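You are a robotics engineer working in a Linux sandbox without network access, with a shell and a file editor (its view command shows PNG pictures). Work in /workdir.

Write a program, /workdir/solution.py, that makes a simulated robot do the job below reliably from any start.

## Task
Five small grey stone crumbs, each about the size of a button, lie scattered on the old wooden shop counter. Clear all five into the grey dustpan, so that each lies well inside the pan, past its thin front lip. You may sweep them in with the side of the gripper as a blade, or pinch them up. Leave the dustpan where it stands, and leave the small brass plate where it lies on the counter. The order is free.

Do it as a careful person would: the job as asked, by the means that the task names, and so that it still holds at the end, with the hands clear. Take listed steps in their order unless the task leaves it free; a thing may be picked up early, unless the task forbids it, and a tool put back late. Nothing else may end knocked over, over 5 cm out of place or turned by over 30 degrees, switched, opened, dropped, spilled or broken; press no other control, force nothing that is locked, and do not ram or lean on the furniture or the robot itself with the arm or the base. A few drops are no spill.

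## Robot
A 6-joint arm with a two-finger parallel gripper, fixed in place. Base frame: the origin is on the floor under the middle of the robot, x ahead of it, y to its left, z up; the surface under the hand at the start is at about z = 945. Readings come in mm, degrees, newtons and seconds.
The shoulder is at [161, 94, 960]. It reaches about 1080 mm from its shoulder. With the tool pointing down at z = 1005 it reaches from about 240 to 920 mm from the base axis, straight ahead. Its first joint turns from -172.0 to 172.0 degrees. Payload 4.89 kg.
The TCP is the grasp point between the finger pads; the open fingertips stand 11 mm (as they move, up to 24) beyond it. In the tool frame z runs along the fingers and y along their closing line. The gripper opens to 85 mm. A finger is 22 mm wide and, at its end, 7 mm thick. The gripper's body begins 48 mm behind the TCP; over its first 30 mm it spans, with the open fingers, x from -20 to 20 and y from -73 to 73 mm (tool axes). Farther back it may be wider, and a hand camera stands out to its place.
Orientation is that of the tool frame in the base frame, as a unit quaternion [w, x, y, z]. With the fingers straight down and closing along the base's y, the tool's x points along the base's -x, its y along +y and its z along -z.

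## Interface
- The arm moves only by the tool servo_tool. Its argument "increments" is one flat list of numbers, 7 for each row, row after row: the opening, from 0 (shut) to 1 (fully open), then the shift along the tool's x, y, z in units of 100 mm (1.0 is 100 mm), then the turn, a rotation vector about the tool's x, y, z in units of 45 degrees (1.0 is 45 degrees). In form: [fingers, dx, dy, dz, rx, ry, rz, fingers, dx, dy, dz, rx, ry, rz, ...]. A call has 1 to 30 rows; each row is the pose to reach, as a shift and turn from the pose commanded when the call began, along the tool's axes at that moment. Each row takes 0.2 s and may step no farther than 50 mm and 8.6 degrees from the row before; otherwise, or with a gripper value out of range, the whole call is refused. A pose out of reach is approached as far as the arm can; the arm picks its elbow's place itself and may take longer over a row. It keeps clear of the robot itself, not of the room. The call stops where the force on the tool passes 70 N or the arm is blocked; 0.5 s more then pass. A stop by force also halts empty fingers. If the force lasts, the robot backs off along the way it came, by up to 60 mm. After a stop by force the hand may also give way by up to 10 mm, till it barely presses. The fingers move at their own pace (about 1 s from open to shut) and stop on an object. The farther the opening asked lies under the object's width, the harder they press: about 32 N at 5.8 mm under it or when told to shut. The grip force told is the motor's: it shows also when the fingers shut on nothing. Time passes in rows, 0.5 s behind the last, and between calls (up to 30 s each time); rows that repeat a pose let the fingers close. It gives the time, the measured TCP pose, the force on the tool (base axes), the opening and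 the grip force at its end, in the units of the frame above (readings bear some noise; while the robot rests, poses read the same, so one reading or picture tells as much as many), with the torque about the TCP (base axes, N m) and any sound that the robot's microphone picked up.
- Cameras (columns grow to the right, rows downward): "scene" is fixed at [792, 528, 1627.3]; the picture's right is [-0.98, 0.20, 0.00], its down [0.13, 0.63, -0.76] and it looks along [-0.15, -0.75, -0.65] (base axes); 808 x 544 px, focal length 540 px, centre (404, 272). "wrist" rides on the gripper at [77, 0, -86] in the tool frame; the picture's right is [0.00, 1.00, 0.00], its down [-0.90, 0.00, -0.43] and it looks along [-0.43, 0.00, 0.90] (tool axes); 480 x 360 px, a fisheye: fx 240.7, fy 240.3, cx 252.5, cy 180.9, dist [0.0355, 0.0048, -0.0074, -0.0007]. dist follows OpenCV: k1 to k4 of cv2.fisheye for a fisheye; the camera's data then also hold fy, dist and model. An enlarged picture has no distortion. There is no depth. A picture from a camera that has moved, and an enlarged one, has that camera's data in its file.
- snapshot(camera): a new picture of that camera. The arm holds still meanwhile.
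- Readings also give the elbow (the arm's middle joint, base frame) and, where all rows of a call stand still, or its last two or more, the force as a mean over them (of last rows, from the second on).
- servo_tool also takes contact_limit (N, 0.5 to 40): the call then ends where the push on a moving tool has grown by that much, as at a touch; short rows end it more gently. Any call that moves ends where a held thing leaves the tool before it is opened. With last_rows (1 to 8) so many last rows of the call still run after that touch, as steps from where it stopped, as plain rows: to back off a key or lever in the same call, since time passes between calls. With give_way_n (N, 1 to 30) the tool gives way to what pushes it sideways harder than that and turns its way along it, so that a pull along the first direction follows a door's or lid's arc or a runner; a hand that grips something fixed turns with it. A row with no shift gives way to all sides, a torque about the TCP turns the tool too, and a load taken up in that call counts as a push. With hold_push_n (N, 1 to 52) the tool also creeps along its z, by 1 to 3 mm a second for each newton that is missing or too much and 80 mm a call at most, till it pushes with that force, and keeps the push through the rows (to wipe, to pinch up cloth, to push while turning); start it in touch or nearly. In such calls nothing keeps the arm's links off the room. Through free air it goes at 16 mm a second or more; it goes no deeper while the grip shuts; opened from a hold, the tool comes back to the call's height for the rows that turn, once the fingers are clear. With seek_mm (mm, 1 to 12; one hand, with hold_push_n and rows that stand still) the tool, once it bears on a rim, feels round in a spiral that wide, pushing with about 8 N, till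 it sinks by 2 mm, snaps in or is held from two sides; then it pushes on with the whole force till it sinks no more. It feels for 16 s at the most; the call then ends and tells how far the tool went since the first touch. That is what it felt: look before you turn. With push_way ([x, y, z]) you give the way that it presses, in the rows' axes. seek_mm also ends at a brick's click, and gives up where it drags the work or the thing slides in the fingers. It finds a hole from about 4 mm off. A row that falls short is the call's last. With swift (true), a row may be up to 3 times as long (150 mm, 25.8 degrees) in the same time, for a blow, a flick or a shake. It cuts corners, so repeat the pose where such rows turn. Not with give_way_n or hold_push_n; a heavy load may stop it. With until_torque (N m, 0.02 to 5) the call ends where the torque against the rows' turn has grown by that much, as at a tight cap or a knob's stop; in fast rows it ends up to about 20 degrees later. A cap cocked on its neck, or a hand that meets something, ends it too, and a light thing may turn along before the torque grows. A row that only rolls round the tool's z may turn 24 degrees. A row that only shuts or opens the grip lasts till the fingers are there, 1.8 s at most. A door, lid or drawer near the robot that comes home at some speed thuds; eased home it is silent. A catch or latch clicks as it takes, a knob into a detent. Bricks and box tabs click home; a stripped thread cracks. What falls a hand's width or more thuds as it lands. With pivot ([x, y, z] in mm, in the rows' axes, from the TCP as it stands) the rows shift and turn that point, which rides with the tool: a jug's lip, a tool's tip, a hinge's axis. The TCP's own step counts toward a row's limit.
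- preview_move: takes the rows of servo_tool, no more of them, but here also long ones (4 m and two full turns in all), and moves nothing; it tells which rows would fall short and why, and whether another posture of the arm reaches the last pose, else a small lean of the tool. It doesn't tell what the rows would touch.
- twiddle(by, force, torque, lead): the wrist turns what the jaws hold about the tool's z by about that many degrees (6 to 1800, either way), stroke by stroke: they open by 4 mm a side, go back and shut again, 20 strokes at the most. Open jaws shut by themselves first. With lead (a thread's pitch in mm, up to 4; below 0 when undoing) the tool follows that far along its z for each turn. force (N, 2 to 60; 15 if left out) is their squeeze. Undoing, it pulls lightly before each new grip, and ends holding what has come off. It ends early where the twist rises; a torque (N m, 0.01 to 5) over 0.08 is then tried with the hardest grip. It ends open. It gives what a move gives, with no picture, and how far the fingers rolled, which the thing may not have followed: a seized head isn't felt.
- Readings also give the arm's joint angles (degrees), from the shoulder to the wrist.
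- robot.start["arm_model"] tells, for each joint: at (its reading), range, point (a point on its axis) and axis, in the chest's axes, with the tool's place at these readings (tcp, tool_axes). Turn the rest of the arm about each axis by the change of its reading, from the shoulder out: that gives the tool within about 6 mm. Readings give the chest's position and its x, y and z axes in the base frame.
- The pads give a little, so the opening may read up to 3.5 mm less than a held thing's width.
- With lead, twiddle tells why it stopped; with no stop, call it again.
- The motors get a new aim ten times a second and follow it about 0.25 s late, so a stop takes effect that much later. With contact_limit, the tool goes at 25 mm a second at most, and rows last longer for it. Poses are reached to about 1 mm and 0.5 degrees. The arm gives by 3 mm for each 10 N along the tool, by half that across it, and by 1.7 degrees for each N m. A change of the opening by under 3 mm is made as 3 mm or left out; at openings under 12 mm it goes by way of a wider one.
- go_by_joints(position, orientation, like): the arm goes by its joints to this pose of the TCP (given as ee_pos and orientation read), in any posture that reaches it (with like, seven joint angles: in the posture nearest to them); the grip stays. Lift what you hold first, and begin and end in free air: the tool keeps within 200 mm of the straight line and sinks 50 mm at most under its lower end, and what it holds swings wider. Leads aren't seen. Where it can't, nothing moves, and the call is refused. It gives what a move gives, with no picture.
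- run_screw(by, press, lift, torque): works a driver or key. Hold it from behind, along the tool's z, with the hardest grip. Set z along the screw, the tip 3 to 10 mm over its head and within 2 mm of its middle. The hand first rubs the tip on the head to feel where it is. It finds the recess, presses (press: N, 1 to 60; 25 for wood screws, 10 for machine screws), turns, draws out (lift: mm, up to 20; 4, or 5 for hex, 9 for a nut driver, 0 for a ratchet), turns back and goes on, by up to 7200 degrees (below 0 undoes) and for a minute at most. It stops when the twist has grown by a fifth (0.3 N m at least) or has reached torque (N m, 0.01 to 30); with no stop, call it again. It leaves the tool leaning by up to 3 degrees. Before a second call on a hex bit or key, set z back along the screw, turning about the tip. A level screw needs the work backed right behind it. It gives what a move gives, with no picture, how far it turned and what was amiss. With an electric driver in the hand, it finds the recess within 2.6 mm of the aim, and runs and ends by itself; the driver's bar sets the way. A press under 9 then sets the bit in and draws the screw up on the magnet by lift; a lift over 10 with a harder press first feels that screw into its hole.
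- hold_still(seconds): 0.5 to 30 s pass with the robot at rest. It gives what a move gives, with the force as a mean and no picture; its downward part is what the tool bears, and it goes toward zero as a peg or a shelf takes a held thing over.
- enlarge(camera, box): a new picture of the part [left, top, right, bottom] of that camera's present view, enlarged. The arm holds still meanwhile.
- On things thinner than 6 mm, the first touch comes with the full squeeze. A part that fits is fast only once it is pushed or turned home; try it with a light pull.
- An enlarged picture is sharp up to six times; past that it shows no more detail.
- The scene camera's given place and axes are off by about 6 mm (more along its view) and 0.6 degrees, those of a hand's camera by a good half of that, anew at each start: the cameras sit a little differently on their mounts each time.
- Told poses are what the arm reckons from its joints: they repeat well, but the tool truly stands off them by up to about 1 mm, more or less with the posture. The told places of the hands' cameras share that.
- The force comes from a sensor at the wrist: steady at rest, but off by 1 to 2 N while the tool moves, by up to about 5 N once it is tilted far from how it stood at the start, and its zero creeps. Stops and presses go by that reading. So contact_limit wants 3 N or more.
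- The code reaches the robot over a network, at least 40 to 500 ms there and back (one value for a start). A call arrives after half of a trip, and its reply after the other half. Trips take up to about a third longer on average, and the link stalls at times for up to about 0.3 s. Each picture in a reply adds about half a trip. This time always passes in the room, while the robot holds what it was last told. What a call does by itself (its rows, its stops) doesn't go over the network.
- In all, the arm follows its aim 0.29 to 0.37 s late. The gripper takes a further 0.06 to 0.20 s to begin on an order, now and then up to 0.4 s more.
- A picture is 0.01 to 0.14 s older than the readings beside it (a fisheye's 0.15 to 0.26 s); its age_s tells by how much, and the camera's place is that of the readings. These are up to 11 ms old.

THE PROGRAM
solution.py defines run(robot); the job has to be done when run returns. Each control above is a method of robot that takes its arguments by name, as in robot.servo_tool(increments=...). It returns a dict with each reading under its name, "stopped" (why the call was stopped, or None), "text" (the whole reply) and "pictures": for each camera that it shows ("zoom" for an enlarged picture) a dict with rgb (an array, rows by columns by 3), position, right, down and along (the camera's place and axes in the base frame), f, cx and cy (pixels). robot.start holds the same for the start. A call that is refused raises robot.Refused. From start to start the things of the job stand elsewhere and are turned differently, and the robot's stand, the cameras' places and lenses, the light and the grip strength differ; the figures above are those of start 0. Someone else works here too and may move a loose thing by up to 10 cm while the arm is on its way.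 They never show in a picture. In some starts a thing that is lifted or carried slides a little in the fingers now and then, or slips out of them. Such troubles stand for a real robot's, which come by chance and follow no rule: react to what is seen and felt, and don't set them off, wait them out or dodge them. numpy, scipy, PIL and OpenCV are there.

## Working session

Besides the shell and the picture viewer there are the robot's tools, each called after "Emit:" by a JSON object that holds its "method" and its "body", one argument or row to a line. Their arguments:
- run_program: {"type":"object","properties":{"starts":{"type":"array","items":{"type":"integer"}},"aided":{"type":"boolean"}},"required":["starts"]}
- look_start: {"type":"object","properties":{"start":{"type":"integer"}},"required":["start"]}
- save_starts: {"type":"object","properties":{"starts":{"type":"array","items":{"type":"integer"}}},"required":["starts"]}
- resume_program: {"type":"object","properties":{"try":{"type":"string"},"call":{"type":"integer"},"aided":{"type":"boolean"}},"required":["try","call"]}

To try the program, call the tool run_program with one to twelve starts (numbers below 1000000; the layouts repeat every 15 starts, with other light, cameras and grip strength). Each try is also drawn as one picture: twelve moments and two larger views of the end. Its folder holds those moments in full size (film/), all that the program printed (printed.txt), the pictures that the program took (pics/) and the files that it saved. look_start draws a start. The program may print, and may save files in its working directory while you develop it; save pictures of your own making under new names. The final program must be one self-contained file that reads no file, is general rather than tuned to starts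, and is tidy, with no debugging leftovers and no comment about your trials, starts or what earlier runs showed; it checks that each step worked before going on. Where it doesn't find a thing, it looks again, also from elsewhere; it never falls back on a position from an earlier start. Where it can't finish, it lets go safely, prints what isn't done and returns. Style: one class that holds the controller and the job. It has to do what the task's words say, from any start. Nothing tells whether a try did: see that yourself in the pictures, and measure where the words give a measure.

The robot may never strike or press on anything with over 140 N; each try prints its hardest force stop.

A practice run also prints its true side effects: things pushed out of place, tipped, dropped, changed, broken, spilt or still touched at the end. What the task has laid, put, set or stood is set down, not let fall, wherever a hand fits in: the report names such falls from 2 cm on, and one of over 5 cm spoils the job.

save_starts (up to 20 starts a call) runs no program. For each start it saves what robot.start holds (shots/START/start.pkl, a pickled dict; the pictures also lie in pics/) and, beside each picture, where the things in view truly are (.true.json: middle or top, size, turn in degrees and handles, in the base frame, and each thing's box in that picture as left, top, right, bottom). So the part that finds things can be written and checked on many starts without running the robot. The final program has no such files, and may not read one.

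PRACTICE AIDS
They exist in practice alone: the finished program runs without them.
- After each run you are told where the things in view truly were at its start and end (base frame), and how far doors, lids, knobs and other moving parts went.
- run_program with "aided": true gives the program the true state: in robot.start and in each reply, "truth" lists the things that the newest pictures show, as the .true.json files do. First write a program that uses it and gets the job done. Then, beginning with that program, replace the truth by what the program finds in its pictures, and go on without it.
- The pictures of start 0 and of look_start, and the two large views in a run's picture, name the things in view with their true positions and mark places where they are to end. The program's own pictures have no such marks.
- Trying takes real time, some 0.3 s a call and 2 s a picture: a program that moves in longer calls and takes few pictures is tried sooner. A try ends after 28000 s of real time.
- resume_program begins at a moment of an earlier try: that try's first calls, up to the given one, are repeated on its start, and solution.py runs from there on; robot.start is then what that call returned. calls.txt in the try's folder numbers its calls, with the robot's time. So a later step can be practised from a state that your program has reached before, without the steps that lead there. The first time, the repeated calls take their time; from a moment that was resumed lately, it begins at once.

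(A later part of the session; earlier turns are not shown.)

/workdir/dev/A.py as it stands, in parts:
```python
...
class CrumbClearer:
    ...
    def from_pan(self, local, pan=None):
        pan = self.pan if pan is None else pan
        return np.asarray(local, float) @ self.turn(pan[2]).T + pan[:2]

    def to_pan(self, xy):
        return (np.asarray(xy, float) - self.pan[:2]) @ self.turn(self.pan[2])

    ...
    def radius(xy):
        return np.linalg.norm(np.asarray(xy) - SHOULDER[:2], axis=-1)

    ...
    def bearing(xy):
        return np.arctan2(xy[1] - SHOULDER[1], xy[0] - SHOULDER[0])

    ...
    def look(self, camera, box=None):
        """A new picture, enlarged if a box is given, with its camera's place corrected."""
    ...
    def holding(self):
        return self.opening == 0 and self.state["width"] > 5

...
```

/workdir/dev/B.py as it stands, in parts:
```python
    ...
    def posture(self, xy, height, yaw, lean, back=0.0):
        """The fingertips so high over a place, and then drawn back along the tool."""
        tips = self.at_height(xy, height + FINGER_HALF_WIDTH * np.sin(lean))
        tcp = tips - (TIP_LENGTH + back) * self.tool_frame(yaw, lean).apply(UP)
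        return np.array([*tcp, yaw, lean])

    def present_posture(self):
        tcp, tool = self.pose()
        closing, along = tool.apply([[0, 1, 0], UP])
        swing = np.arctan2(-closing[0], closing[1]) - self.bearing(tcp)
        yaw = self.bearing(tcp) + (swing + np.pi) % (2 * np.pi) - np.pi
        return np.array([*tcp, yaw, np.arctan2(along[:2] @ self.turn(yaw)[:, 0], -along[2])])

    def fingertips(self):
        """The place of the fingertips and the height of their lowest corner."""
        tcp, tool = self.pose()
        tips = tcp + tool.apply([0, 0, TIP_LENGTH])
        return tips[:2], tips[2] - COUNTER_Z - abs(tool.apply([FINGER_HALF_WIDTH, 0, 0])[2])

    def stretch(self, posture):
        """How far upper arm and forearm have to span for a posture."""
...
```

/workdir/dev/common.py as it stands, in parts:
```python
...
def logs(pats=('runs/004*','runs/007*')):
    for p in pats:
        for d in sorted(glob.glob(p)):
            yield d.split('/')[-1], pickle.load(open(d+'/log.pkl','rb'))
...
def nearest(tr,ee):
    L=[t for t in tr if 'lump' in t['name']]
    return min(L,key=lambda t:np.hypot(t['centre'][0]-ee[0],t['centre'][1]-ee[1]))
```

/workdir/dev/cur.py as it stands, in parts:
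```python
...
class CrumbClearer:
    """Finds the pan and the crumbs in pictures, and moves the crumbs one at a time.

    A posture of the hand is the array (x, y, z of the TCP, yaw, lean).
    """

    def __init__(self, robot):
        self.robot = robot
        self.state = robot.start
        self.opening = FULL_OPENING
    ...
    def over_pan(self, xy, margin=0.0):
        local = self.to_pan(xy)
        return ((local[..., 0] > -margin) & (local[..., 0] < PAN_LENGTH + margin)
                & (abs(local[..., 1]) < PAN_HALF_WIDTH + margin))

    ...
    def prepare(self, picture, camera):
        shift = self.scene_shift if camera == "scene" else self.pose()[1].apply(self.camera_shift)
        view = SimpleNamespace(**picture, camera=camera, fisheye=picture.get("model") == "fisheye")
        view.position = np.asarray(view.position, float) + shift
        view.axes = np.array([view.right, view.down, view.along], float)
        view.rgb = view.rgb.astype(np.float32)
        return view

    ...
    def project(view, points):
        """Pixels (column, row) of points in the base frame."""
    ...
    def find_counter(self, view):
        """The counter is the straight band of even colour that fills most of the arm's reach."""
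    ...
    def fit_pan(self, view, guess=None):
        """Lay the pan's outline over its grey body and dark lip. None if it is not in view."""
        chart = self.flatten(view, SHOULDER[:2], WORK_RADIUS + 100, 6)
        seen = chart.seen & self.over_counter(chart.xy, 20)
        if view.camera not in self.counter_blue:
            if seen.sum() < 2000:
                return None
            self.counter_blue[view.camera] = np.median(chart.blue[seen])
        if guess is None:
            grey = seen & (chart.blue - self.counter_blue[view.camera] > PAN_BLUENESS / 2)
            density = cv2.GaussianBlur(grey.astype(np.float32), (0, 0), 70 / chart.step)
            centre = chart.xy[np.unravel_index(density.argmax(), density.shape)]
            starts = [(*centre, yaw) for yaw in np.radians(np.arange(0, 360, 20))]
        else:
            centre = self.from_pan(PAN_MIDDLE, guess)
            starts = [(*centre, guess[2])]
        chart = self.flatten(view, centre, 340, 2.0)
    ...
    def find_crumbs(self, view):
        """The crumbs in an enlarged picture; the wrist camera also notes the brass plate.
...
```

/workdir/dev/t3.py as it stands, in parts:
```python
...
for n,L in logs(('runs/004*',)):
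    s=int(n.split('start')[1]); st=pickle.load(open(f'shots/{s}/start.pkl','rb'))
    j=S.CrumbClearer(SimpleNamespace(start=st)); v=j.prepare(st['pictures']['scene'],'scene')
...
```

```bash
cd /workdir; python3 - <<'E'
s=open('/workdir/dev/A.py').read()
s=s.replace('''            if seen.sum() < 2000:
                return None
            self.counter_blue[view.camera] = np.median(chart.blue[seen])
''','''            bare = seen if guess is None else seen & ~self.over_pan(chart.xy, 40)
            if bare.sum() < 500:
                return None
            self.counter_blue[view.camera] = np.median(chart.blue[bare])
''')
open('/workdir/dev/A.py','w').write(s)
E
cat dev/A.py dev/B.py > dev/cur.py
cat > dev/t2.py <<'E'
import sys,time; sys.path.insert(0,'dev')
from common import *
from types import SimpleNamespace
import cur as S
out=[];ims=[];fp={'tile':[], 'z1':[], 'low':[]}
for n,L in logs():
    s=int(n.split('start')[1]); st=pickle.load(open(f'shots/{s}/start.pkl','rb'))
    j=S.CrumbClearer(SimpleNamespace(start=st)); v=j.prepare(st['pictures']['scene'],'scene')
    j.find_counter(v); j.pan=j.fit_pan(v)
    seenpan=False
    for tag,pic,tr,ee,q,w in L:
        if tag!='tile': j.state=dict(st,ee_pos=ee,orientation=q,width=w)
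        if tag=='pan' and not seenpan:
            seenpan=True
            j.pan=j.fit_pan(j.prepare(pic,'wrist'),j.pan)
        if tag in('tile','z1','low'):
            v=j.prepare(pic,'scene' if tag=='tile' else 'wrist')
            t0=time.time(); cr=j.find_crumbs(v); dt=time.time()-t0
            T=[t for t in (L[0][2] if tag=='tile' else tr) if 'lump' in t['name']]
            tol=45 if tag=='tile' else 12
            for t in T:
                uv=j.project(v,np.array(t['centre'])); h,w_=v.rgb.shape[:2]
                if tag!='tile' and t is not nearest(tr,ee): continue
                if not(45<uv[0]<w_-45 and 45<uv[1]<h-45): continue
                m=[c for c in cr if np.linalg.norm(c.xy-t['centre'][:2])<tol]
                if not m:
                    if tag!='low': print('MISS',n,tag,t['centre'])
                    continue
                c=min(m,key=lambda c:np.linalg.norm(c.xy-t['centre'][:2]))
                out.append((list(fp).index(tag),c.peak,c.length-t['size'][0],c.width-t['size'][1],len(m)))
            for c in cr:
                if min([np.linalg.norm(c.xy-t['centre'][:2]) for t in T]+[999])>tol+8: fp[tag].append(round(c.peak))
o=np.array(out); np.set_printoptions(precision=1,suppress=True); print()
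for k in (0,1,2): print((o[:,0]==k).sum(),np.percentile(o[o[:,0]==k][:,1:],[0,5,50,95,100],axis=0).T)
print({k:sorted(v) for k,v in fp.items()})
E
python3 dev/t2.py
```

```text
MISS 004_start7 tile [317.0, -212.0, 950.0]
MISS 004_start7 tile [562.0, -100.0, 950.0]
MISS 004_start7 tile [484.0, -115.0, 949.0]

51 [[ 17.3  24.6  42.9  93.1 113.9]
 [-11.4  -0.5   1.6   9.3  13.9]
 [-10.7  -0.8   1.9   4.9   5.9]
 [  1.    1.    1.    1.    2. ]]
80 [[14.  15.  26.1 42.1 56.4]
 [-2.2 -1.6  0.1  2.5  5. ]
 [-1.4 -0.9  1.9  4.6  6. ]
 [ 1.   1.   1.   1.   1. ]]
57 [[ 11.1  12.1  17.9  28.6  33.7]
 [-10.8  -9.5  -5.9  -2.4  -1.2]
 [ -9.3  -7.6  -3.6   0.8   1.2]
 [  1.    1.    1.    1.    1. ]]
{'tile': [11, 11, 11, 11, 11, 11, 11, 11, 11, 11, 11, 11, 11, 12, 12, 12, 12, 12, 12, 12, 12, 12, 13, 13, 13, 13, 13, 13, 13, 13, 13, 13, 13, 14, 14, 14, 14, 14, 15, 15, 15, 16, 16, 16, 16, 16, 17, 17, 17, 17, 17, 18, 18, 18, 18, 19, 19, 19, 20, 21, 21, 21, 22, 80, 80], 'z1': [11, 22], 'low': []}
```

```bash
cd /workdir; cat > dev/W.py <<'E'


# ---- dev wrapper
import time as _time
class Dev(CrumbClearer):
    def __init__(self, robot):
        self.f = open('log.txt', 'w'); self.truth = robot.start.get('truth'); self.npic = 0
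        self.all_truth = {}
        self.upd(self.truth)
        class R:
            Refused = robot.Refused; start = robot.start
            def servo_tool(_, **k): return robot.servo_tool(**k)
            def snapshot(_, **k):
                r = robot.snapshot(**k); self.upd(r.get('truth')); self.npic += 1; return r
            def enlarge(_, **k):
                r = robot.enlarge(**k); self.upd(r.get('truth')); self.npic += 1; return r
        super().__init__(R())
    def upd(self, tr):
        for t in tr or []: self.all_truth[(t['name'], tuple(t['size']))] = t
    def p(self, *a):
        print('%5.1f' % self.state['clock'], *a, file=self.f, flush=True)
    def err(self, xy):
        L = [t for t in self.all_truth.values() if 'lump' in t['name']]
        if not L: return ''
        t = min(L, key=lambda t: np.linalg.norm(xy - t['centre'][:2]))
        return 'e%s' % np.round(xy - t['centre'][:2]).astype(int)
    def cs(self, cr):
        return ' '.join('(%d,%d p%d %dx%d %s)' % (*c.xy, c.peak, c.length, c.width, self.err(c.xy)) for c in cr)
    def move(self, posture, **k):
        ok = super().move(posture, **k); s = self.state
        if not ok or k.get('contact_limit'):
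            self.p('   move', np.round(posture[:3]), np.degrees(posture[3:]).round(), 'ok' if ok else 'NO', 'tip h %.1f' % self.fingertips()[1], 'w', s['width'], 'F', s['force'], (s['stopped'] or '')[:40], 'str %.0f' % self.stretch(posture))
        return ok
    def set_opening(self, o):
        super().set_opening(o); s = self.state
        self.p('   fingers', round(o), 'w', s['width'], 'F', s['force'], 'tip h %.1f' % self.fingertips()[1])
    def scan_scene(self):
        n = self.npic; super().scan_scene(); self.p('SCAN', self.npic - n, self.cs(self.loose))
    def crumbs_about(self, xy, half):
        r = super().crumbs_about(xy, half); self.p('  see', half, xy.round(), 'pic', self.npic, self.cs(r)); return r
    def look_in_pan(self):
        r = super().look_in_pan()
        e = ''
        for t in self.all_truth.values():
            if t['name'] == 'dustpan': e = np.round([*(self.from_pan([42, 0]) - t['centre'][:2]), (np.degrees(self.pan[2]) - t['yaw'] + 180) % 360 - 180], 1)
        self.p('PAN', r, self.pan.round(2), e, 'lean %.0f' % np.degrees(self.present_posture()[4]), 'inside', [self.to_pan(c.xy).round().astype(int).tolist() for c in self.inside]); return r
    def calibrate_wrist_camera(self):
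        super().calibrate_wrist_camera(); self.p('CAL', self.calibrated, self.camera_shift.round(1), 'pic', self.npic, 'scene', self.scene_shift.round(), self.counter_blue)
    def fetch(self, xy):
        self.p('FETCH', xy.round(), 'r %.0f' % self.radius(xy)); super().fetch(xy)
    def pinch(self, crumb, g):
        self.p(' pinch', g.xy.round(), 'twist %.0f lean %.0f open %.0f cost %.0f' % (np.degrees(g.yaw - self.bearing(g.xy)), np.degrees(g.lean), g.opening, g.cost))
        r = super().pinch(crumb, g); self.p(' PINCHED' if r else ' PINCHFAIL', self.state['width']); return r
    def follow_pan(self):
        a = self.pan.copy(); p = self.fit_pan(self.look('scene'), self.pan)
        self.p('  follow', None if p is None else (p - a).round(2))
        if p is not None and np.linalg.norm(p[:2] - a[:2]) > 30: self.pan = p; self.p('PANMOVED')
    def plan_route(self, spot):
        r = super().plan_route(spot)
        self.p('  route', [(*self.to_pan(p[:2]).round().astype(int).tolist(), int(p[2] - 969)) for p in r[1::2]], 'lean %.0f' % np.degrees(spot.lean)); return r
    def carry(self):
        super().carry()
        if not self.holding(): self.p(' LOST', self.to_pan(self.fingertips()[0]).round())
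    def run(self):
        super().run(); self.p('END inside', len(self.inside), 'pics', self.npic)

def run(robot):
    Dev(robot).run()
E
cat dev/A.py dev/B.py dev/W.py > solution.py
```

```text
(no output)
```

Emit:
{"method": "run_program", "body": {
  "starts": [0,2,7],
  "aided": true
}}

```text
start 0: the program ran to its end; ended at 506 s after 402 calls; force stops 0; side effects: none; picture: runs/009_start0/film.png
truly, at the start (base frame, mm): screed lump middle [838.0, -199.0, 949.0], turned 92.0 degrees; dustpan middle [656.0, -313.0, 977.0], turned -55.0 degrees; screed lump middle [797.0, -149.0, 950.0], turned 87.0 degrees; screed lump middle [768.0, 52.0, 950.0], turned -173.0 degrees; screed lump middle [847.0, 156.0, 950.0], turned -40.0 degrees; screed lump middle [808.0, -91.0, 950.0], turned -120.0 degrees; brass hanger plate middle [544.0, -121.0, 946.0], turned 135.0 degrees
truly, at the end (base frame, mm): dustpan middle [656.0, -313.0, 977.0], turned -55.0 degrees; screed lump middle [789.0, -155.0, 950.0], turned -157.0 degrees; screed lump middle [710.0, -281.0, 953.0], turned -23.0 degrees; screed lump middle [843.0, -371.0, 956.0], turned -46.0 degrees
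Not done: 2 of the crumbs are not in the pan.

start 2: the program ran to its end; ended at 622 s after 442 calls; force stops 0; side effects: none; picture: runs/009_start2/film.png
truly, at the start (base frame, mm): screed lump middle [721.0, -281.0, 949.0], turned 13.0 degrees; dustpan middle [681.0, -572.0, 977.0], turned 97.0 degrees; screed lump middle [552.0, -45.0, 950.0], turned 83.0 degrees; screed lump middle [401.0, -236.0, 950.0], turned -80.0 degrees; screed lump middle [674.0, -148.0, 950.0], turned 141.0 degrees; screed lump middle [836.0, -304.0, 950.0], turned 93.0 degrees
truly, at the end (base frame, mm): screed lump middle [669.0, -568.0, 953.0], turned -41.0 degrees; dustpan middle [681.0, -572.0, 977.0], turned 98.0 degrees; screed lump middle [544.0, -19.0, 950.0], turned -54.0 degrees; screed lump middle [608.0, -566.0, 954.0], turned -9.0 degrees; screed lump middle [730.0, -562.0, 953.0], turned 141.0 degrees; screed lump middle [692.0, -515.0, 954.0], turned 91.0 degrees
Not done: 1 of the crumbs are not in the pan.

start 7: the program ran to its end; ended at 497 s after 371 calls; force stops 0; side effects: none; picture: runs/009_start7/film.png
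truly, at the start (base frame, mm): screed lump middle [484.0, -115.0, 949.0], turned 36.0 degrees; dustpan middle [637.0, -534.0, 977.0], turned 42.0 degrees; screed lump middle [562.0, -100.0, 950.0], turned -48.0 degrees; screed lump middle [317.0, -212.0, 950.0], turned -150.0 degrees; screed lump middle [928.0, 39.0, 950.0], turned -9.0 degrees; screed lump middle [882.0, -308.0, 950.0], turned -97.0 degrees; brass hanger plate middle [477.0, -279.0, 946.0], turned 135.0 degrees
truly, at the end (base frame, mm): screed lump middle [690.0, -507.0, 953.0], turned -36.0 degrees; dustpan middle [638.0, -534.0, 977.0], turned 42.0 degrees; screed lump middle [636.0, -436.0, 954.0], turned 6.0 degrees; screed lump middle [689.0, -568.0, 954.0], turned 131.0 degrees; screed lump middle [644.0, -533.0, 953.0], turned 59.0 degrees; screed lump middle [617.0, -486.0, 954.0], turned -72.0 degrees; brass hanger plate middle [477.0, -279.0, 946.0], turned 135.0 degrees
All five crumbs lie inside the dustpan.
```

```bash
cd /workdir; cut -c1-230 runs/009_start0/log.txt | head -120
```

```text
  0.0 SCAN 17 (-132,-662 p16 18x14 e[-930 -514]) (801,-144 p33 31x22 e[4 5]) (844,-192 p36 24x19 e[7 7]) (850,159 p37 25x19 e[4 4]) (811,-86 p43 33x24 e[4 4]) (780,58 p59 21x9 e[13  7])
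 12.7   see 180 [ 696. -366.] pic 20 (840,-204 p31 32x23 e[ 3 -6]) (662,-621 p13 33x20 e[-176 -422])
 12.7 PAN True [ 634.44 -281.52    5.32] [ 2.6 -2.9  0.1] lean 15 inside []
 12.7 FETCH [ 841. -205.] r 807
 15.8 CAL True [3.  3.  3.7] pic 21 scene [-1. -3.  0.] {'scene': np.float32(-0.19753209), 'wrist': np.float32(-0.14396447)}
 15.8   see 80 [ 841. -205.] pic 22 (796,-149 p39 27x20 e[-1 -1]) (837,-199 p30 26x22 e[-1 -1])
 20.1   see 80 [ 837. -200.] pic 23 (800,-148 p39 28x20 e[4 1]) (840,-198 p34 27x20 e[3 0])
 20.1  pinch [ 842. -199.] twist -90 lean 0 open 34 cost 34
 23.6    move [ 842. -199.  964.] [-104.    0.] NO tip h -1.8 w 35.6 F [0.2, 0.4, 0.4] stopped in row 1: the force on the tool  str 739
 25.3    fingers 0 w 17.2 F [-1.1, 0.0, 3.5] tip h -0.3
 26.8  PINCHED 17.2
 26.8   follow None
 26.8   route [(192, 163, 26), (195, 75, 29), (50, 0, 29)] lean 0
 37.4    move [ 662. -323.  966.] [-28.   0.] NO tip h 3.5 w 17.2 F [-0.2, 0.2, 0.6] stopped in row 1: the force on the tool  str 623
 39.7    fingers 31 w 31.4 F [-0.9, 0.2, 0.1] tip h 5.7
 43.1   see 180 [ 696. -369.] pic 26 (663,-323 p33 25x18 e[0 1])
 43.1 PAN True [ 629.82 -276.1     5.34] [-1.6  2.8  0.8] lean 15 inside [[58, 0]]
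 43.1 FETCH [ 801. -148.] r 755
 47.1   see 80 [ 801. -148.] pic 27 (805,-91 p31 29x26 e[-3 -1]) (794,-146 p22 26x21 e[-2  2])
 51.7   see 80 [ 795. -147.] pic 28 (808,-90 p26 29x23 e[1 1]) (798,-146 p25 28x21 e[2 3])
 51.7  pinch [ 798. -146.] twist -83 lean 0 open 36 cost 36
 55.2    move [ 798. -146.  964.] [-94.   0.] NO tip h -1.9 w 35.6 F [0.2, -0.5, 1.5] stopped in row 1: the force on the tool  str 687
 56.7    fingers 0 w 14.9 F [-1.5, 0.7, 9.7] tip h 3.6
 58.0    move [ 798. -146. 1000.] [-94.   0.] NO tip h 20.3 w 0.0 F [-0.7, 0.4, -0.6] stopped in row 3: the held thing left th str 701
 59.4  PINCHFAIL 0.0
 59.4 FETCH [ 799. -146.] r 753
 62.7   see 80 [ 799. -146.] pic 29 (805,-91 p28 29x26 e[-3 -1]) (799,-148 p20 28x23 e[-3  2])
 65.8   see 80 [ 800. -148.] pic 30 (800,-151 p22 27x21 e[-3 -1])
 65.8  pinch [ 800. -151.] twist 60 lean 0 open 37 cost 37
 69.4    move [ 800. -151.  964.] [49.  0.] NO tip h -2.0 w 38.0 F [-0.8, 0.3, 0.7] stopped in row 1: the force on the tool  str 690
 71.0    fingers 0 w 20.1 F [-1.4, 1.9, 2.8] tip h -0.5
 72.3    move [ 800. -150.  996.] [49. -0.] NO tip h 23.6 w 0.0 F [0.0, -0.1, -0.5] stopped in row 3: the held thing left th str 701
 73.5  PINCHFAIL 0.0
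 73.5 FETCH [ 800. -151.] r 755
 76.2   see 80 [ 800. -151.] pic 31 (805,-91 p30 29x26 e[-3 -1]) (804,-151 p23 28x23 e[-2  2])
 78.3   see 80 [ 805. -151.] pic 32 (804,-153 p31 27x20 e[-3  0]) (804,-93 p31 29x25 e[-3 -2])
 78.3  pinch [ 804. -153.] twist 23 lean 0 open 38 cost 38
 82.0    move [ 804. -153.  964.] [11.  0.] NO tip h -2.2 w 37.6 F [0.0, 0.4, 0.5] stopped in row 1: the force on the tool  str 694
 83.4    fingers 0 w 20.1 F [0.6, 0.6, 4.0] tip h -0.0
 84.7    move [ 805. -154.  996.] [11. -0.] NO tip h 21.6 w 0.0 F [0.0, 0.5, 0.2] stopped in row 3: the held thing left th str 708
 86.0  PINCHFAIL 0.0
 86.0 FETCH [ 804. -153.] r 760
 87.6   see 80 [ 804. -153.] pic 33 (804,-91 p31 29x25 e[-3 -1]) (804,-153 p30 28x20 e[-2  2])
 89.7   see 80 [ 805. -153.] pic 34 (805,-92 p31 29x25 e[-3 -1]) (804,-153 p30 28x21 e[-2  1])
 89.7  pinch [ 805. -153.] twist -0 lean 0 open 36 cost 38
 93.3    move [ 805. -153.  964.] [-12.   0.] NO tip h -1.8 w 36.0 F [0.7, -0.5, 0.3] stopped in row 1: the force on the tool  str 695
 95.0    fingers 0 w 20.1 F [0.3, 0.5, 2.4] tip h -0.5
 96.2    move [ 805. -152.  996.] [-11.   0.] NO tip h 23.7 w 0.0 F [-0.5, 0.2, -0.4] stopped in row 3: the held thing left th str 706
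 97.5  PINCHFAIL 0.0
 97.5 FETCH [ 805. -154.] r 761
 99.2   see 80 [ 805. -154.] pic 35 (805,-92 p30 29x25 e[-3 -1]) (806,-156 p23 29x20 e[-2  2])
101.6   see 80 [ 807. -156.] pic 36 (806,-90 p29 29x24 e[-2  0]) (808,-155 p25 28x20 e[-1  3])
101.6  pinch [ 809. -154.] twist -30 lean 0 open 37 cost 38
105.1    move [ 809. -154.  964.] [-42.   0.] NO tip h -1.9 w 35.3 F [-0.1, -1.2, 0.6] stopped in row 1: the force on the tool  str 699
106.7    fingers 0 w 20.1 F [-0.2, -0.6, 3.2] tip h -0.7
108.0    move [ 809. -155.  995.] [-42.   0.] NO tip h 22.8 w 0.0 F [-0.3, 0.1, -0.6] stopped in row 3: the held thing left th str 711
109.2  PINCHFAIL 0.0
109.2 FETCH [ 808. -155.] r 764
111.2   see 80 [ 808. -155.] pic 37 (805,-92 p31 29x25 e[-3 -1]) (805,-158 p29 28x19 e[-2  1])
113.8   see 80 [ 805. -159.] pic 38 (806,-90 p29 29x24 e[-1  1]) (807,-157 p29 28x20 e[0 2])
113.8  pinch [ 808. -157.] twist -45 lean 0 open 36 cost 40
117.3    move [ 808. -157.  964.] [-57.   0.] NO tip h -1.8 w 34.6 F [-0.3, -0.2, 0.3] stopped in row 1: the force on the tool  str 698
119.0    fingers 0 w 13.9 F [-0.5, 0.2, 11.3] tip h 4.4
120.2    move [ 808. -157. 1000.] [-57.   0.] NO tip h 17.8 w 0.0 F [-0.3, -0.1, -0.5] stopped in row 3: the held thing left th str 712
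121.5  PINCHFAIL 0.0
121.5 FETCH [ 807. -158.] r 764
123.8   see 80 [ 807. -158.] pic 39 (805,-92 p31 29x25 e[-3 -1]) (806,-158 p32 28x18 e[-2  1])
126.8   see 80 [ 806. -159.] pic 40 (807,-90 p26 29x23 e[0 1]) (808,-157 p32 28x20 e[0 3])
126.8  pinch [ 809. -157.] twist -60 lean 0 open 36 cost 43
130.4    move [ 809. -157.  964.] [-72.   0.] NO tip h -1.7 w 34.0 F [-0.9, -0.7, 1.3] stopped in row 1: the force on the tool  str 700
132.1    fingers 0 w 0.0 F [0.6, 1.1, 16.6] tip h 8.1
134.3  PINCHFAIL 0.0
134.3 FETCH [ 808. -157.] r 765
137.0   see 80 [ 808. -157.] pic 41 (805,-92 p30 29x25 e[-3 -1]) (804,-160 p39 27x19 e[-1  1])
138.9   see 80 [ 805. -160.] pic 42 (805,-91 p30 29x25 e[-3 -1]) (804,-159 p37 28x17 e[-1  1])
138.9  pinch [ 804. -161.] twist -15 lean 0 open 36 cost 45
142.4    move [ 804. -161.  964.] [-27.   0.] NO tip h -2.1 w 36.3 F [-0.6, -0.2, 0.8] stopped in row 1: the force on the tool  str 696
144.2    fingers 0 w 13.5 F [-1.7, 1.2, 10.3] tip h 4.0
145.3    move [ 805. -160. 1000.] [-27.   1.] NO tip h 19.9 w 0.0 F [-1.2, -0.3, -0.1] stopped in row 3: the held thing left th str 707
146.6  PINCHFAIL 0.0
146.6 FETCH [ 805. -160.] r 762
148.1   see 80 [ 805. -160.] pic 43 (804,-92 p33 29x25 e[-3 -2]) (803,-160 p33 28x18 e[-2  0])
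151.2   see 80 [ 803. -161.] pic 44 (807,-90 p26 29x23 e[0 0]) (805,-159 p33 28x20 e[0 2])
151.2  pinch [ 806. -159.] twist -60 lean 0 open 36 cost 50
154.8    move [ 806. -159.  964.] [-72.   0.] NO tip h -1.9 w 36.0 F [0.1, -0.5, 0.5] stopped in row 1: the force on the tool  str 697
156.4    fingers 0 w 15.8 F [-1.0, 0.5, 9.6] tip h 2.8
157.7    move [ 806. -159.  999.] [-72.  -0.] NO tip h 22.4 w 0.0 F [-0.2, 0.1, 0.3] stopped in row 3: the held thing left th str 710
159.0  PINCHFAIL 0.0
159.0 FETCH [ 805. -159.] r 762
161.7   see 80 [ 805. -159.] pic 45 (732,-210 p24 21x8 e[-67 -47]) (805,-92 p31 29x25 e[-3 -1]) (797,-162 p39 28x17 e[-1  0])
165.4   see 80 [ 798. -163.] pic 46 (798,-166 p32 28x20 e[-1 -4])
165.4  pinch [ 798. -167.] twist 83 lean 0 open 37 cost 44
168.9    move [ 798. -167.  964.] [70.  0.] NO tip h -1.5 w 36.3 F [-0.4, 0.0, -0.4] stopped in row 1: the force on the tool  str 691
170.6    fingers 0 w 20.5 F [-1.2, -1.4, 3.3] tip h -0.0
171.9    move [ 798. -167.  996.] [70. -0.] NO tip h 24.5 w 0.0 F [-0.1, 0.0, -0.4] stopped in row 3: the held thing left th str 703
173.2  PINCHFAIL 0.0
173.2 FETCH [ 798. -167.] r 757
176.4   see 80 [ 798. -167.] pic 47 (733,-218 p26 39x16 e[-61 -56]) (805,-95 p36 26x19 e[-3 -5]) (792,-161 p27 28x22 e[-2  0])
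179.1   see 80 [ 793. -162.] pic 48 (792,-163 p26 27x21 e[-3 -2])
179.1  pinch [ 792. -164.] twist 45 lean 0 open 38 cost 45
182.7    move [ 792. -164.  964.] [33.  0.] NO tip h -1.5 w 33.7 F [-0.2, -0.7, 1.6] stopped in row 1: the force on the tool  str 685
184.5    fingers 0 w 20.1 F [-0.8, -0.2, 4.6] tip h -0.6
185.7    move [ 792. -164.  995.] [32.  0.] NO tip h 21.3 w 0.0 F [-0.5, 0.0, -0.2] stopped in row 3: the held thing left th str 697
186.9  PINCHFAIL 0.0
186.9 FETCH [ 792. -164.] r 750
189.2   see 80 [ 792. -164.] pic 49 (732,-217 p25 39x17 e[-58 -61]) (787,-157 p26 27x20 e[-3  0]) (804,-93 p32 29x23 e[-3 -2])
191.3   see 80 [ 787. -157.] pic 50 (787,-158 p33 27x20 e[-3 -1]) (803,-93 p33 29x22 e[-5 -2])
191.3  pinch [ 787. -158.] twist 23 lean 0 open 36 cost 48
194.9    move [ 787. -158.  964.] [10.  0.] NO tip h -1.4 w 31.4 F [-0.3, -0.3, 2.2] stopped in row 1: the force on the tool  str 679
196.4    fingers 0 w 20.1 F [-0.3, -0.6, 3.6] tip h -0.6
197.7    move [ 787. -159.  995.] [10.  0.] NO tip h 24.0 w 0.0 F [-0.7, 0.3, -0.2] stopped in row 3: the held thing left th str 691
199.0  PINCHFAIL 0.0
199.0 FETCH [ 787. -158.] r 744
200.6   see 80 [ 787. -158.] pic 51 (785,-154 p32 28x20 e[-3  0]) (804,-92 p31 29x25 e[-3 -1])
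202.8   see 150 [ 787. -158.] pic 52 (788,-154 p50 29x22 e[-1  1]) (807,-90 p40 31x27 e[-1  0]) (898,-137 p11 29x22 e[ 90 -47])
202.8 FETCH [807. -91.] r 753
204.9   see 80 [807. -91.] pic 53 (787,-152 p24 28x21 e[-2  2]) (805,-90 p24 30x27 e[-3  1])
208.8   see 80 [805. -90.] pic 54 (808,-88 p27 30x23 e[1 2])
208.8  pinch [808. -89.] twist -90 lean 0 open 38 cost 38
212.3    move [808. -89. 964.] [-97.   0.] NO tip h -2.2 w 37.6 F [-0.2, -0.2, 0.4] stopped in row 1: the force on the tool  str 688
```

```bash
cd /workdir; cat > dev/summ.py <<'E'
import sys,re,glob
for d in sorted(sum([glob.glob(a) for a in sys.argv[1:]],[])):
    print('==',d); out=[]; last=''
    for l in open(d+'/log.txt'):
        t=l[6:].strip()
        if t.startswith('see 80'): last=t
        if t.startswith('pinch'):
            m=re.search(r'\[\s*(-?\d+)\.\s+(-?\d+)\.\] twist (-?\d+) lean (\d+) open (\d+)',t); cur='(%s,%s t%s l%s o%s'%m.groups(); first=True
        elif t.startswith('fingers 0 '): cur+=' w'+t.split()[3]
        elif t.startswith('PINCHED'): out.append(cur+' OK)')
        elif t.startswith('PINCHFAIL'): out.append(cur+' x)')
        elif t.startswith('LOST'): out.append('\n'+t)
        elif t.startswith(('PAN','CAL','END')): out.append('\n'+l[:150].strip()+'\n')
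        elif t.startswith('SCAN'): out.append('\n'+l[:250].strip()+'\n')
        elif t.startswith('see 150'): out.append('W')
    print(' '.join(out).replace('\n \n','\n'))
E
python3 dev/summ.py 'runs/009*'
```

```text
== runs/009_start0

0.0 SCAN 17 (-132,-662 p16 18x14 e[-930 -514]) (801,-144 p33 31x22 e[4 5]) (844,-192 p36 24x19 e[7 7]) (850,159 p37 25x19 e[4 4]) (811,-86 p43 33x24 e[4 4]) (780,58 p59 21x9 e[13  7])
12.7 PAN True [ 634.44 -281.52    5.32] [ 2.6 -2.9  0.1] lean 15 inside []
15.8 CAL True [3.  3.  3.7] pic 21 scene [-1. -3.  0.] {'scene': np.float32(-0.19753209), 'wrist': np.float32(-0.14396447)}
 (842,-199 t-90 l0 o34 w17.2 OK) 
43.1 PAN True [ 629.82 -276.1     5.34] [-1.6  2.8  0.8] lean 15 inside [[58, 0]]
 (798,-146 t-83 l0 o36 w14.9 x) (800,-151 t60 l0 o37 w20.1 x) (804,-153 t23 l0 o38 w20.1 x) (805,-153 t-0 l0 o36 w20.1 x) (809,-154 t-30 l0 o37 w20.1 x) (808,-157 t-45 l0 o36 w13.9 x) (809,-157 t-60 l0 o36 w0.0 x) (804,-161 t-15 l0 o36 w13.5 x) (806,-159 t-60 l0 o36 w15.8 x) (798,-167 t83 l0 o37 w20.5 x) (792,-164 t45 l0 o38 w20.1 x) (787,-158 t23 l0 o36 w20.1 x) W (808,-89 t-90 l0 o38 w22.8 OK) 
LOST [196.  75.] 
224.4 PAN True [ 630.2  -275.13    5.33] [-1.4  3.7  0.4] lean 15 inside [[59, 0]]
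 W (766,51 t15 l0 o36 w18.8 OK) 
258.0 PAN True [ 630.2  -275.93    5.33] [-1.4  2.9  0.4] lean 15 inside [[52, -57], [58, 0]]
 (846,157 t-45 l0 o32 w15.2 OK) 
288.4 PAN True [ 630.2  -276.73    5.33] [-1.4  2.1  0.4] lean 15 inside [[52, -56], [57, 0], [50, 61]]
299.9 PAN True [ 630.2  -275.93    5.33] [-1.4  2.9  0.4] lean 15 inside [[52, -57], [59, 0], [51, 61]]
299.9 SCAN 17
311.5 SCAN 17
 W W W W W W W W W W W W W W W W W W W W W W W 
400.8 PAN False [ 630.2  -275.93    5.33] [-1.4  2.9  0.4] lean 15 inside [[52, -57], [59, 0], [51, 61]]
406.2 PAN True [ 631.42 -276.1     5.34] [-0.   2.8  0.8] lean 14 inside [[51, -58], [57, -1], [51, 60]]
406.2 SCAN 17 (840,-369 p33 29x19 e[-2  2])
 W 
427.6 SCAN 17 (-133,-665 p17 19x13 e[-746 -315])
 W W W W W W W W W W W W W W W W W W W W 
505.2 END inside 3 pics 192

== runs/009_start2

0.0 SCAN 15 (707,157 p15 15x9 e[156 202]) (867,-150 p16 31x21 e[ 32 154]) (808,-307 p36 39x27 e[-27  -4]) (390,-239 p37 34x25 e[-11  -3]) (653,-154 p39 28x23 e[-21  -7]) (698,-286 p45 34x24 e[-23  -5]) (535,-54 p61 33x21 e[-16  -9])
17.3 PAN True [ 686.47 -613.81    1.7 ] [-0.  -0.2  0.5] lean 15 inside []
21.9 CAL False [0. 0. 0.] pic 19 scene [22.  2.  0.] {'scene': np.float32(-0.05872798), 'wrist': np.float32(-0.13298965)}
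 (547,-47 t83 l0 o34 w16.3 x) 
38.7 CAL False [0. 0. 0.] pic 22 scene [22.  2.  0.] {'scene': np.float32(-0.05872798), 'wrist': np.float32(-0.13298965)}
 (550,-41 t-68 l0 o36 w16.1 x) 
54.8 CAL False [0. 0. 0.] pic 25 scene [22.  2.  0.] {'scene': np.float32(-0.05872798), 'wrist': np.float32(-0.13298965)}
 (556,-38 t-30 l0 o38 w21.6 x) 
68.9 CAL False [0. 0. 0.] pic 28 scene [22.  2.  0.] {'scene': np.float32(-0.05872798), 'wrist': np.float32(-0.13298965)}
 (559,-34 t-0 l0 o38 w22.1 x) 
82.3 CAL False [0. 0. 0.] pic 31 scene [22.  2.  0.] {'scene': np.float32(-0.05872798), 'wrist': np.float32(-0.13298965)}
 (561,-30 t38 l0 o38 w22.8 x) 
96.6 CAL False [0. 0. 0.] pic 34 scene [22.  2.  0.] {'scene': np.float32(-0.05872798), 'wrist': np.float32(-0.13298965)}
 (558,-25 t68 l0 o39 w22.8 x) 
112.4 CAL False [0. 0. 0.] pic 37 scene [22.  2.  0.] {'scene': np.float32(-0.05872798), 'wrist': np.float32(-0.13298965)}
 (552,-20 t15 l0 o34 w16.3 x) 
125.5 CAL False [0. 0. 0.] pic 40 scene [22.  2.  0.] {'scene': np.float32(-0.05872798), 'wrist': np.float32(-0.13298965)}
 (558,-16 t-90 l0 o40 w22.8 x) 
142.6 CAL False [0. 0. 0.] pic 43 scene [22.  2.  0.] {'scene': np.float32(-0.05872798), 'wrist': np.float32(-0.13298965)}
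 (551,-20 t45 l0 o35 w16.3 x) 
157.2 CAL False [0. 0. 0.] pic 46 scene [22.  2.  0.] {'scene': np.float32(-0.05872798), 'wrist': np.float32(-0.13298965)}
 (553,-12 t-53 l0 o40 w22.3 x) 
172.1 CAL False [0. 0. 0.] pic 49 scene [22.  2.  0.] {'scene': np.float32(-0.05872798), 'wrist': np.float32(-0.13298965)}
 (552,-13 t-75 l0 o34 w15.2 x) 
188.2 CAL False [0. 0. 0.] pic 52 scene [22.  2.  0.] {'scene': np.float32(-0.05872798), 'wrist': np.float32(-0.13298965)}
 (547,-20 t68 l0 o34 w16.3 x) 
203.9 CAL False [0. 0. 0.] pic 55 scene [22.  2.  0.] {'scene': np.float32(-0.05872798), 'wrist': np.float32(-0.13298965)}
 (543,-11 t-23 l0 o40 w22.1 x) 
217.3 CAL False [0. 0. 0.] pic 58 scene [22.  2.  0.] {'scene': np.float32(-0.05872798), 'wrist': np.float32(-0.13298965)}
 (541,-14 t-8 l0 o41 w22.8 x) 
230.6 CAL False [0. 0. 0.] pic 61 scene [22.  2.  0.] {'scene': np.float32(-0.05872798), 'wrist': np.float32(-0.13298965)}
 (543,-15 t-37 l0 o34 w15.6 x) 
244.8 CAL False [0. 0. 0.] pic 64 scene [22.  2.  0.] {'scene': np.float32(-0.05872798), 'wrist': np.float32(-0.13298965)}
 (546,-15 t-68 l0 o33 w16.3 x) 
260.8 CAL False [0. 0. 0.] pic 67 scene [22.  2.  0.] {'scene': np.float32(-0.05872798), 'wrist': np.float32(-0.13298965)}
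 W 
267.2 CAL False [0. 0. 0.] pic 70 scene [22.  2.  0.] {'scene': np.float32(-0.05872798), 'wrist': np.float32(-0.13298965)}
 (717,-279 t30 l0 o35 w17.2 OK) 
290.9 PAN True [ 687.17 -613.81    1.7 ] [ 0.7 -0.2  0.5] lean 15 inside [[55, 14]]
295.1 CAL False [0. 0. 0.] pic 76 scene [22.  2.  0.] {'scene': np.float32(-0.05872798), 'wrist': np.float32(-0.13298965)}
 (672,-143 t-23 l0 o32 w15.2 OK) 
319.5 PAN True [ 687.17 -613.81    1.7 ] [ 0.7 -0.2 -0.5] lean 15 inside [[55, 14], [54, -46]]
323.6 CAL False [0. 0. 0.] pic 82 scene [22.  2.  0.] {'scene': np.float32(-0.05872798), 'wrist': np.float32(-0.13298965)}
 (402,-231 t-30 l0 o35 w18.4 OK) 
349.9 PAN True [ 687.17 -613.81    1.7 ] [ 0.7 -0.2 -0.5] lean 15 inside [[64, 70], [55, 14], [55, -46]]
353.9 CAL False [0. 0. 0.] pic 88 scene [22.  2.  0.] {'scene': np.float32(-0.05872798), 'wrist': np.float32(-0.13298965)}
 (834,-299 t-15 l0 o39 w22.8 OK) 
376.8 PAN True [ 687.17 -613.11    1.7 ] [ 0.7  0.5 -0.5] lean 15 inside [[64, 71], [102, -16], [55, 14], [54, -46]]
382.2 CAL False [0. 0. 0.] pic 94 scene [22.  2.  0.] {'scene': np.float32(-0.05872798), 'wrist': np.float32(-0.13298965)}
 W 
388.7 CAL False [0. 0. 0.] pic 97 scene [22.  2.  0.] {'scene': np.float32(-0.05872798), 'wrist': np.float32(-0.13298965)}
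 W 
397.6 PAN True [ 687.64 -613.85    1.71] [ 0.9 -0.2 -0.1] lean 15 inside [[64, 70], [102, -16], [55, 14], [54, -46]]
397.6 SCAN 15
414.3 SCAN 15 (1014,217 p16 19x10 e[471 236])
430.4 CAL False [0. 0. 0.] pic 132 scene [22.  2.  0.] {'scene': np.float32(-0.05872798), 'wrist': np.float32(-0.13298965)}
 W W W W W W W W W W W W W W W W W W W W W 
503.2 PAN True [ 687.11 -613.92    1.7 ] [ 0.6 -0.3 -0.5] lean 15 inside [[64, 70], [102, -16], [55, 14], [54, -46]]
503.2 SCAN 15
520.2 SCAN 15 (1014,217 p15 20x10 e[471 236]) (729,159 p15 16x11 e[186 178]) (889,-149 p17 32x21 e[ 346 -131])
536.3 CAL False [0. 0. 0.] pic 187 scene [22.  2.  0.] {'scene': np.float32(-0.05872798), 'wrist': np.float32(-0.13298965)}
 W 
543.8 CAL False [0. 0. 0.] pic 190 scene [22.  2.  0.] {'scene': np.float32(-0.05872798), 'wrist': np.float32(-0.13298965)}
 W 
550.1 CAL False [0. 0. 0.] pic 193 scene [22.  2.  0.] {'scene': np.float32(-0.05872798), 'wrist': np.float32(-0.13298965)}
 W W W W W W W W W W W W W W W W W W W W W 
620.9 END inside 4 pics 215

== runs/009_start7

0.0 SCAN 20 (869,-297 p27 33x27 e[-13  11]) (906,48 p36 29x20 e[-21   9])
17.9 PAN True [ 608.47 -566.38    0.72] [ 3.  -4.6 -0.6] lean 15 inside []
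23.2 CAL True [9.3 0.3 0. ] pic 24 scene [ 10. -12.   0.] {'scene': np.float32(-0.034614068), 'wrist': np.float32(-0.08613386)}
 (928,38 t-8 l6 o32 w14.7 x) (928,36 t15 l6 o34 w14.0 x) (922,37 t-30 l6 o35 w12.4 x) (925,36 t45 l7 o37 w16.8 x) (917,43 t-53 l7 o37 w18.9 x) (922,43 t-67 l14 o34 w0.0 x) (923,44 t-30 l6 o34 w14.0 x) (926,45 t23 l6 o37 w16.8 x) (925,49 t-8 l6 o34 w13.1 x) (930,52 t60 l14 o38 w0.0 x) (931,55 t30 l7 o34 w14.0 x) (934,57 t68 l20 o35 w0.0 x) (931,63 t45 l10 o33 w14.7 x) (934,62 t8 l7 o38 w19.1 OK) 
224.4 PAN True [ 601.33 -560.78    0.73] [-4.3  1.2 -0.2] lean 15 inside [[51, -5]]
 W (881,-309 t-45 l10 o40 w22.3 OK) 
256.0 PAN True [ 601.33 -562.28    0.73] [-5.3 -0.3 -0.2] lean 15 inside [[62, 50], [52, -3]]
258.4 PAN True [ 601.33 -561.48    0.73] [-5.3  0.5 -0.2] lean 15 inside [[62, 50], [51, -3]]
258.4 SCAN 18 (834,-497 p16 42x10 e[191  35]) (271,-149 p21 36x15 e[-45  63]) (299,-123 p23 35x15 e[-17  89]) (313,-227 p28 33x22 e[ -3 -15]) (238,-186 p28 33x15 e[-79  26])
 W (314,-215 t75 l0 o36 w19.1 OK) 
316.9 PAN True [ 601.33 -560.78    0.73] [-5.3  1.2 -0.2] lean 15 inside [[61, 49], [51, -4], [60, -60]]
 W W (479,-118 t30 l0 o36 w18.9 OK) 
357.0 PAN True [ 601.33 -562.28    0.73] [-5.3 -0.3 -0.2] lean 15 inside [[62, 50], [52, -3], [101, -12], [61, -59]]
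 W 
365.3 PAN True [ 601.33 -561.48    0.73] [-5.3  0.5 -0.2] lean 15 inside [[62, 49], [51, -4], [101, -12], [61, -59]]
365.3 SCAN 18
381.3 SCAN 18
 W W W W W W W W W W W W W W (560,-97 t-45 l0 o34 w17.2 x) (557,-101 t-15 l0 o36 w17.9 x) (558,-101 t-76 l0 o36 w20.5 OK) 
496.1 PAN True [ 601.33 -560.78    0.73] [-5.3  1.2 -0.2] lean 15 inside [[109, 73], [61, 49], [51, -5], [100, -13], [60, -60]]
496.1 END inside 5 pics 166
```

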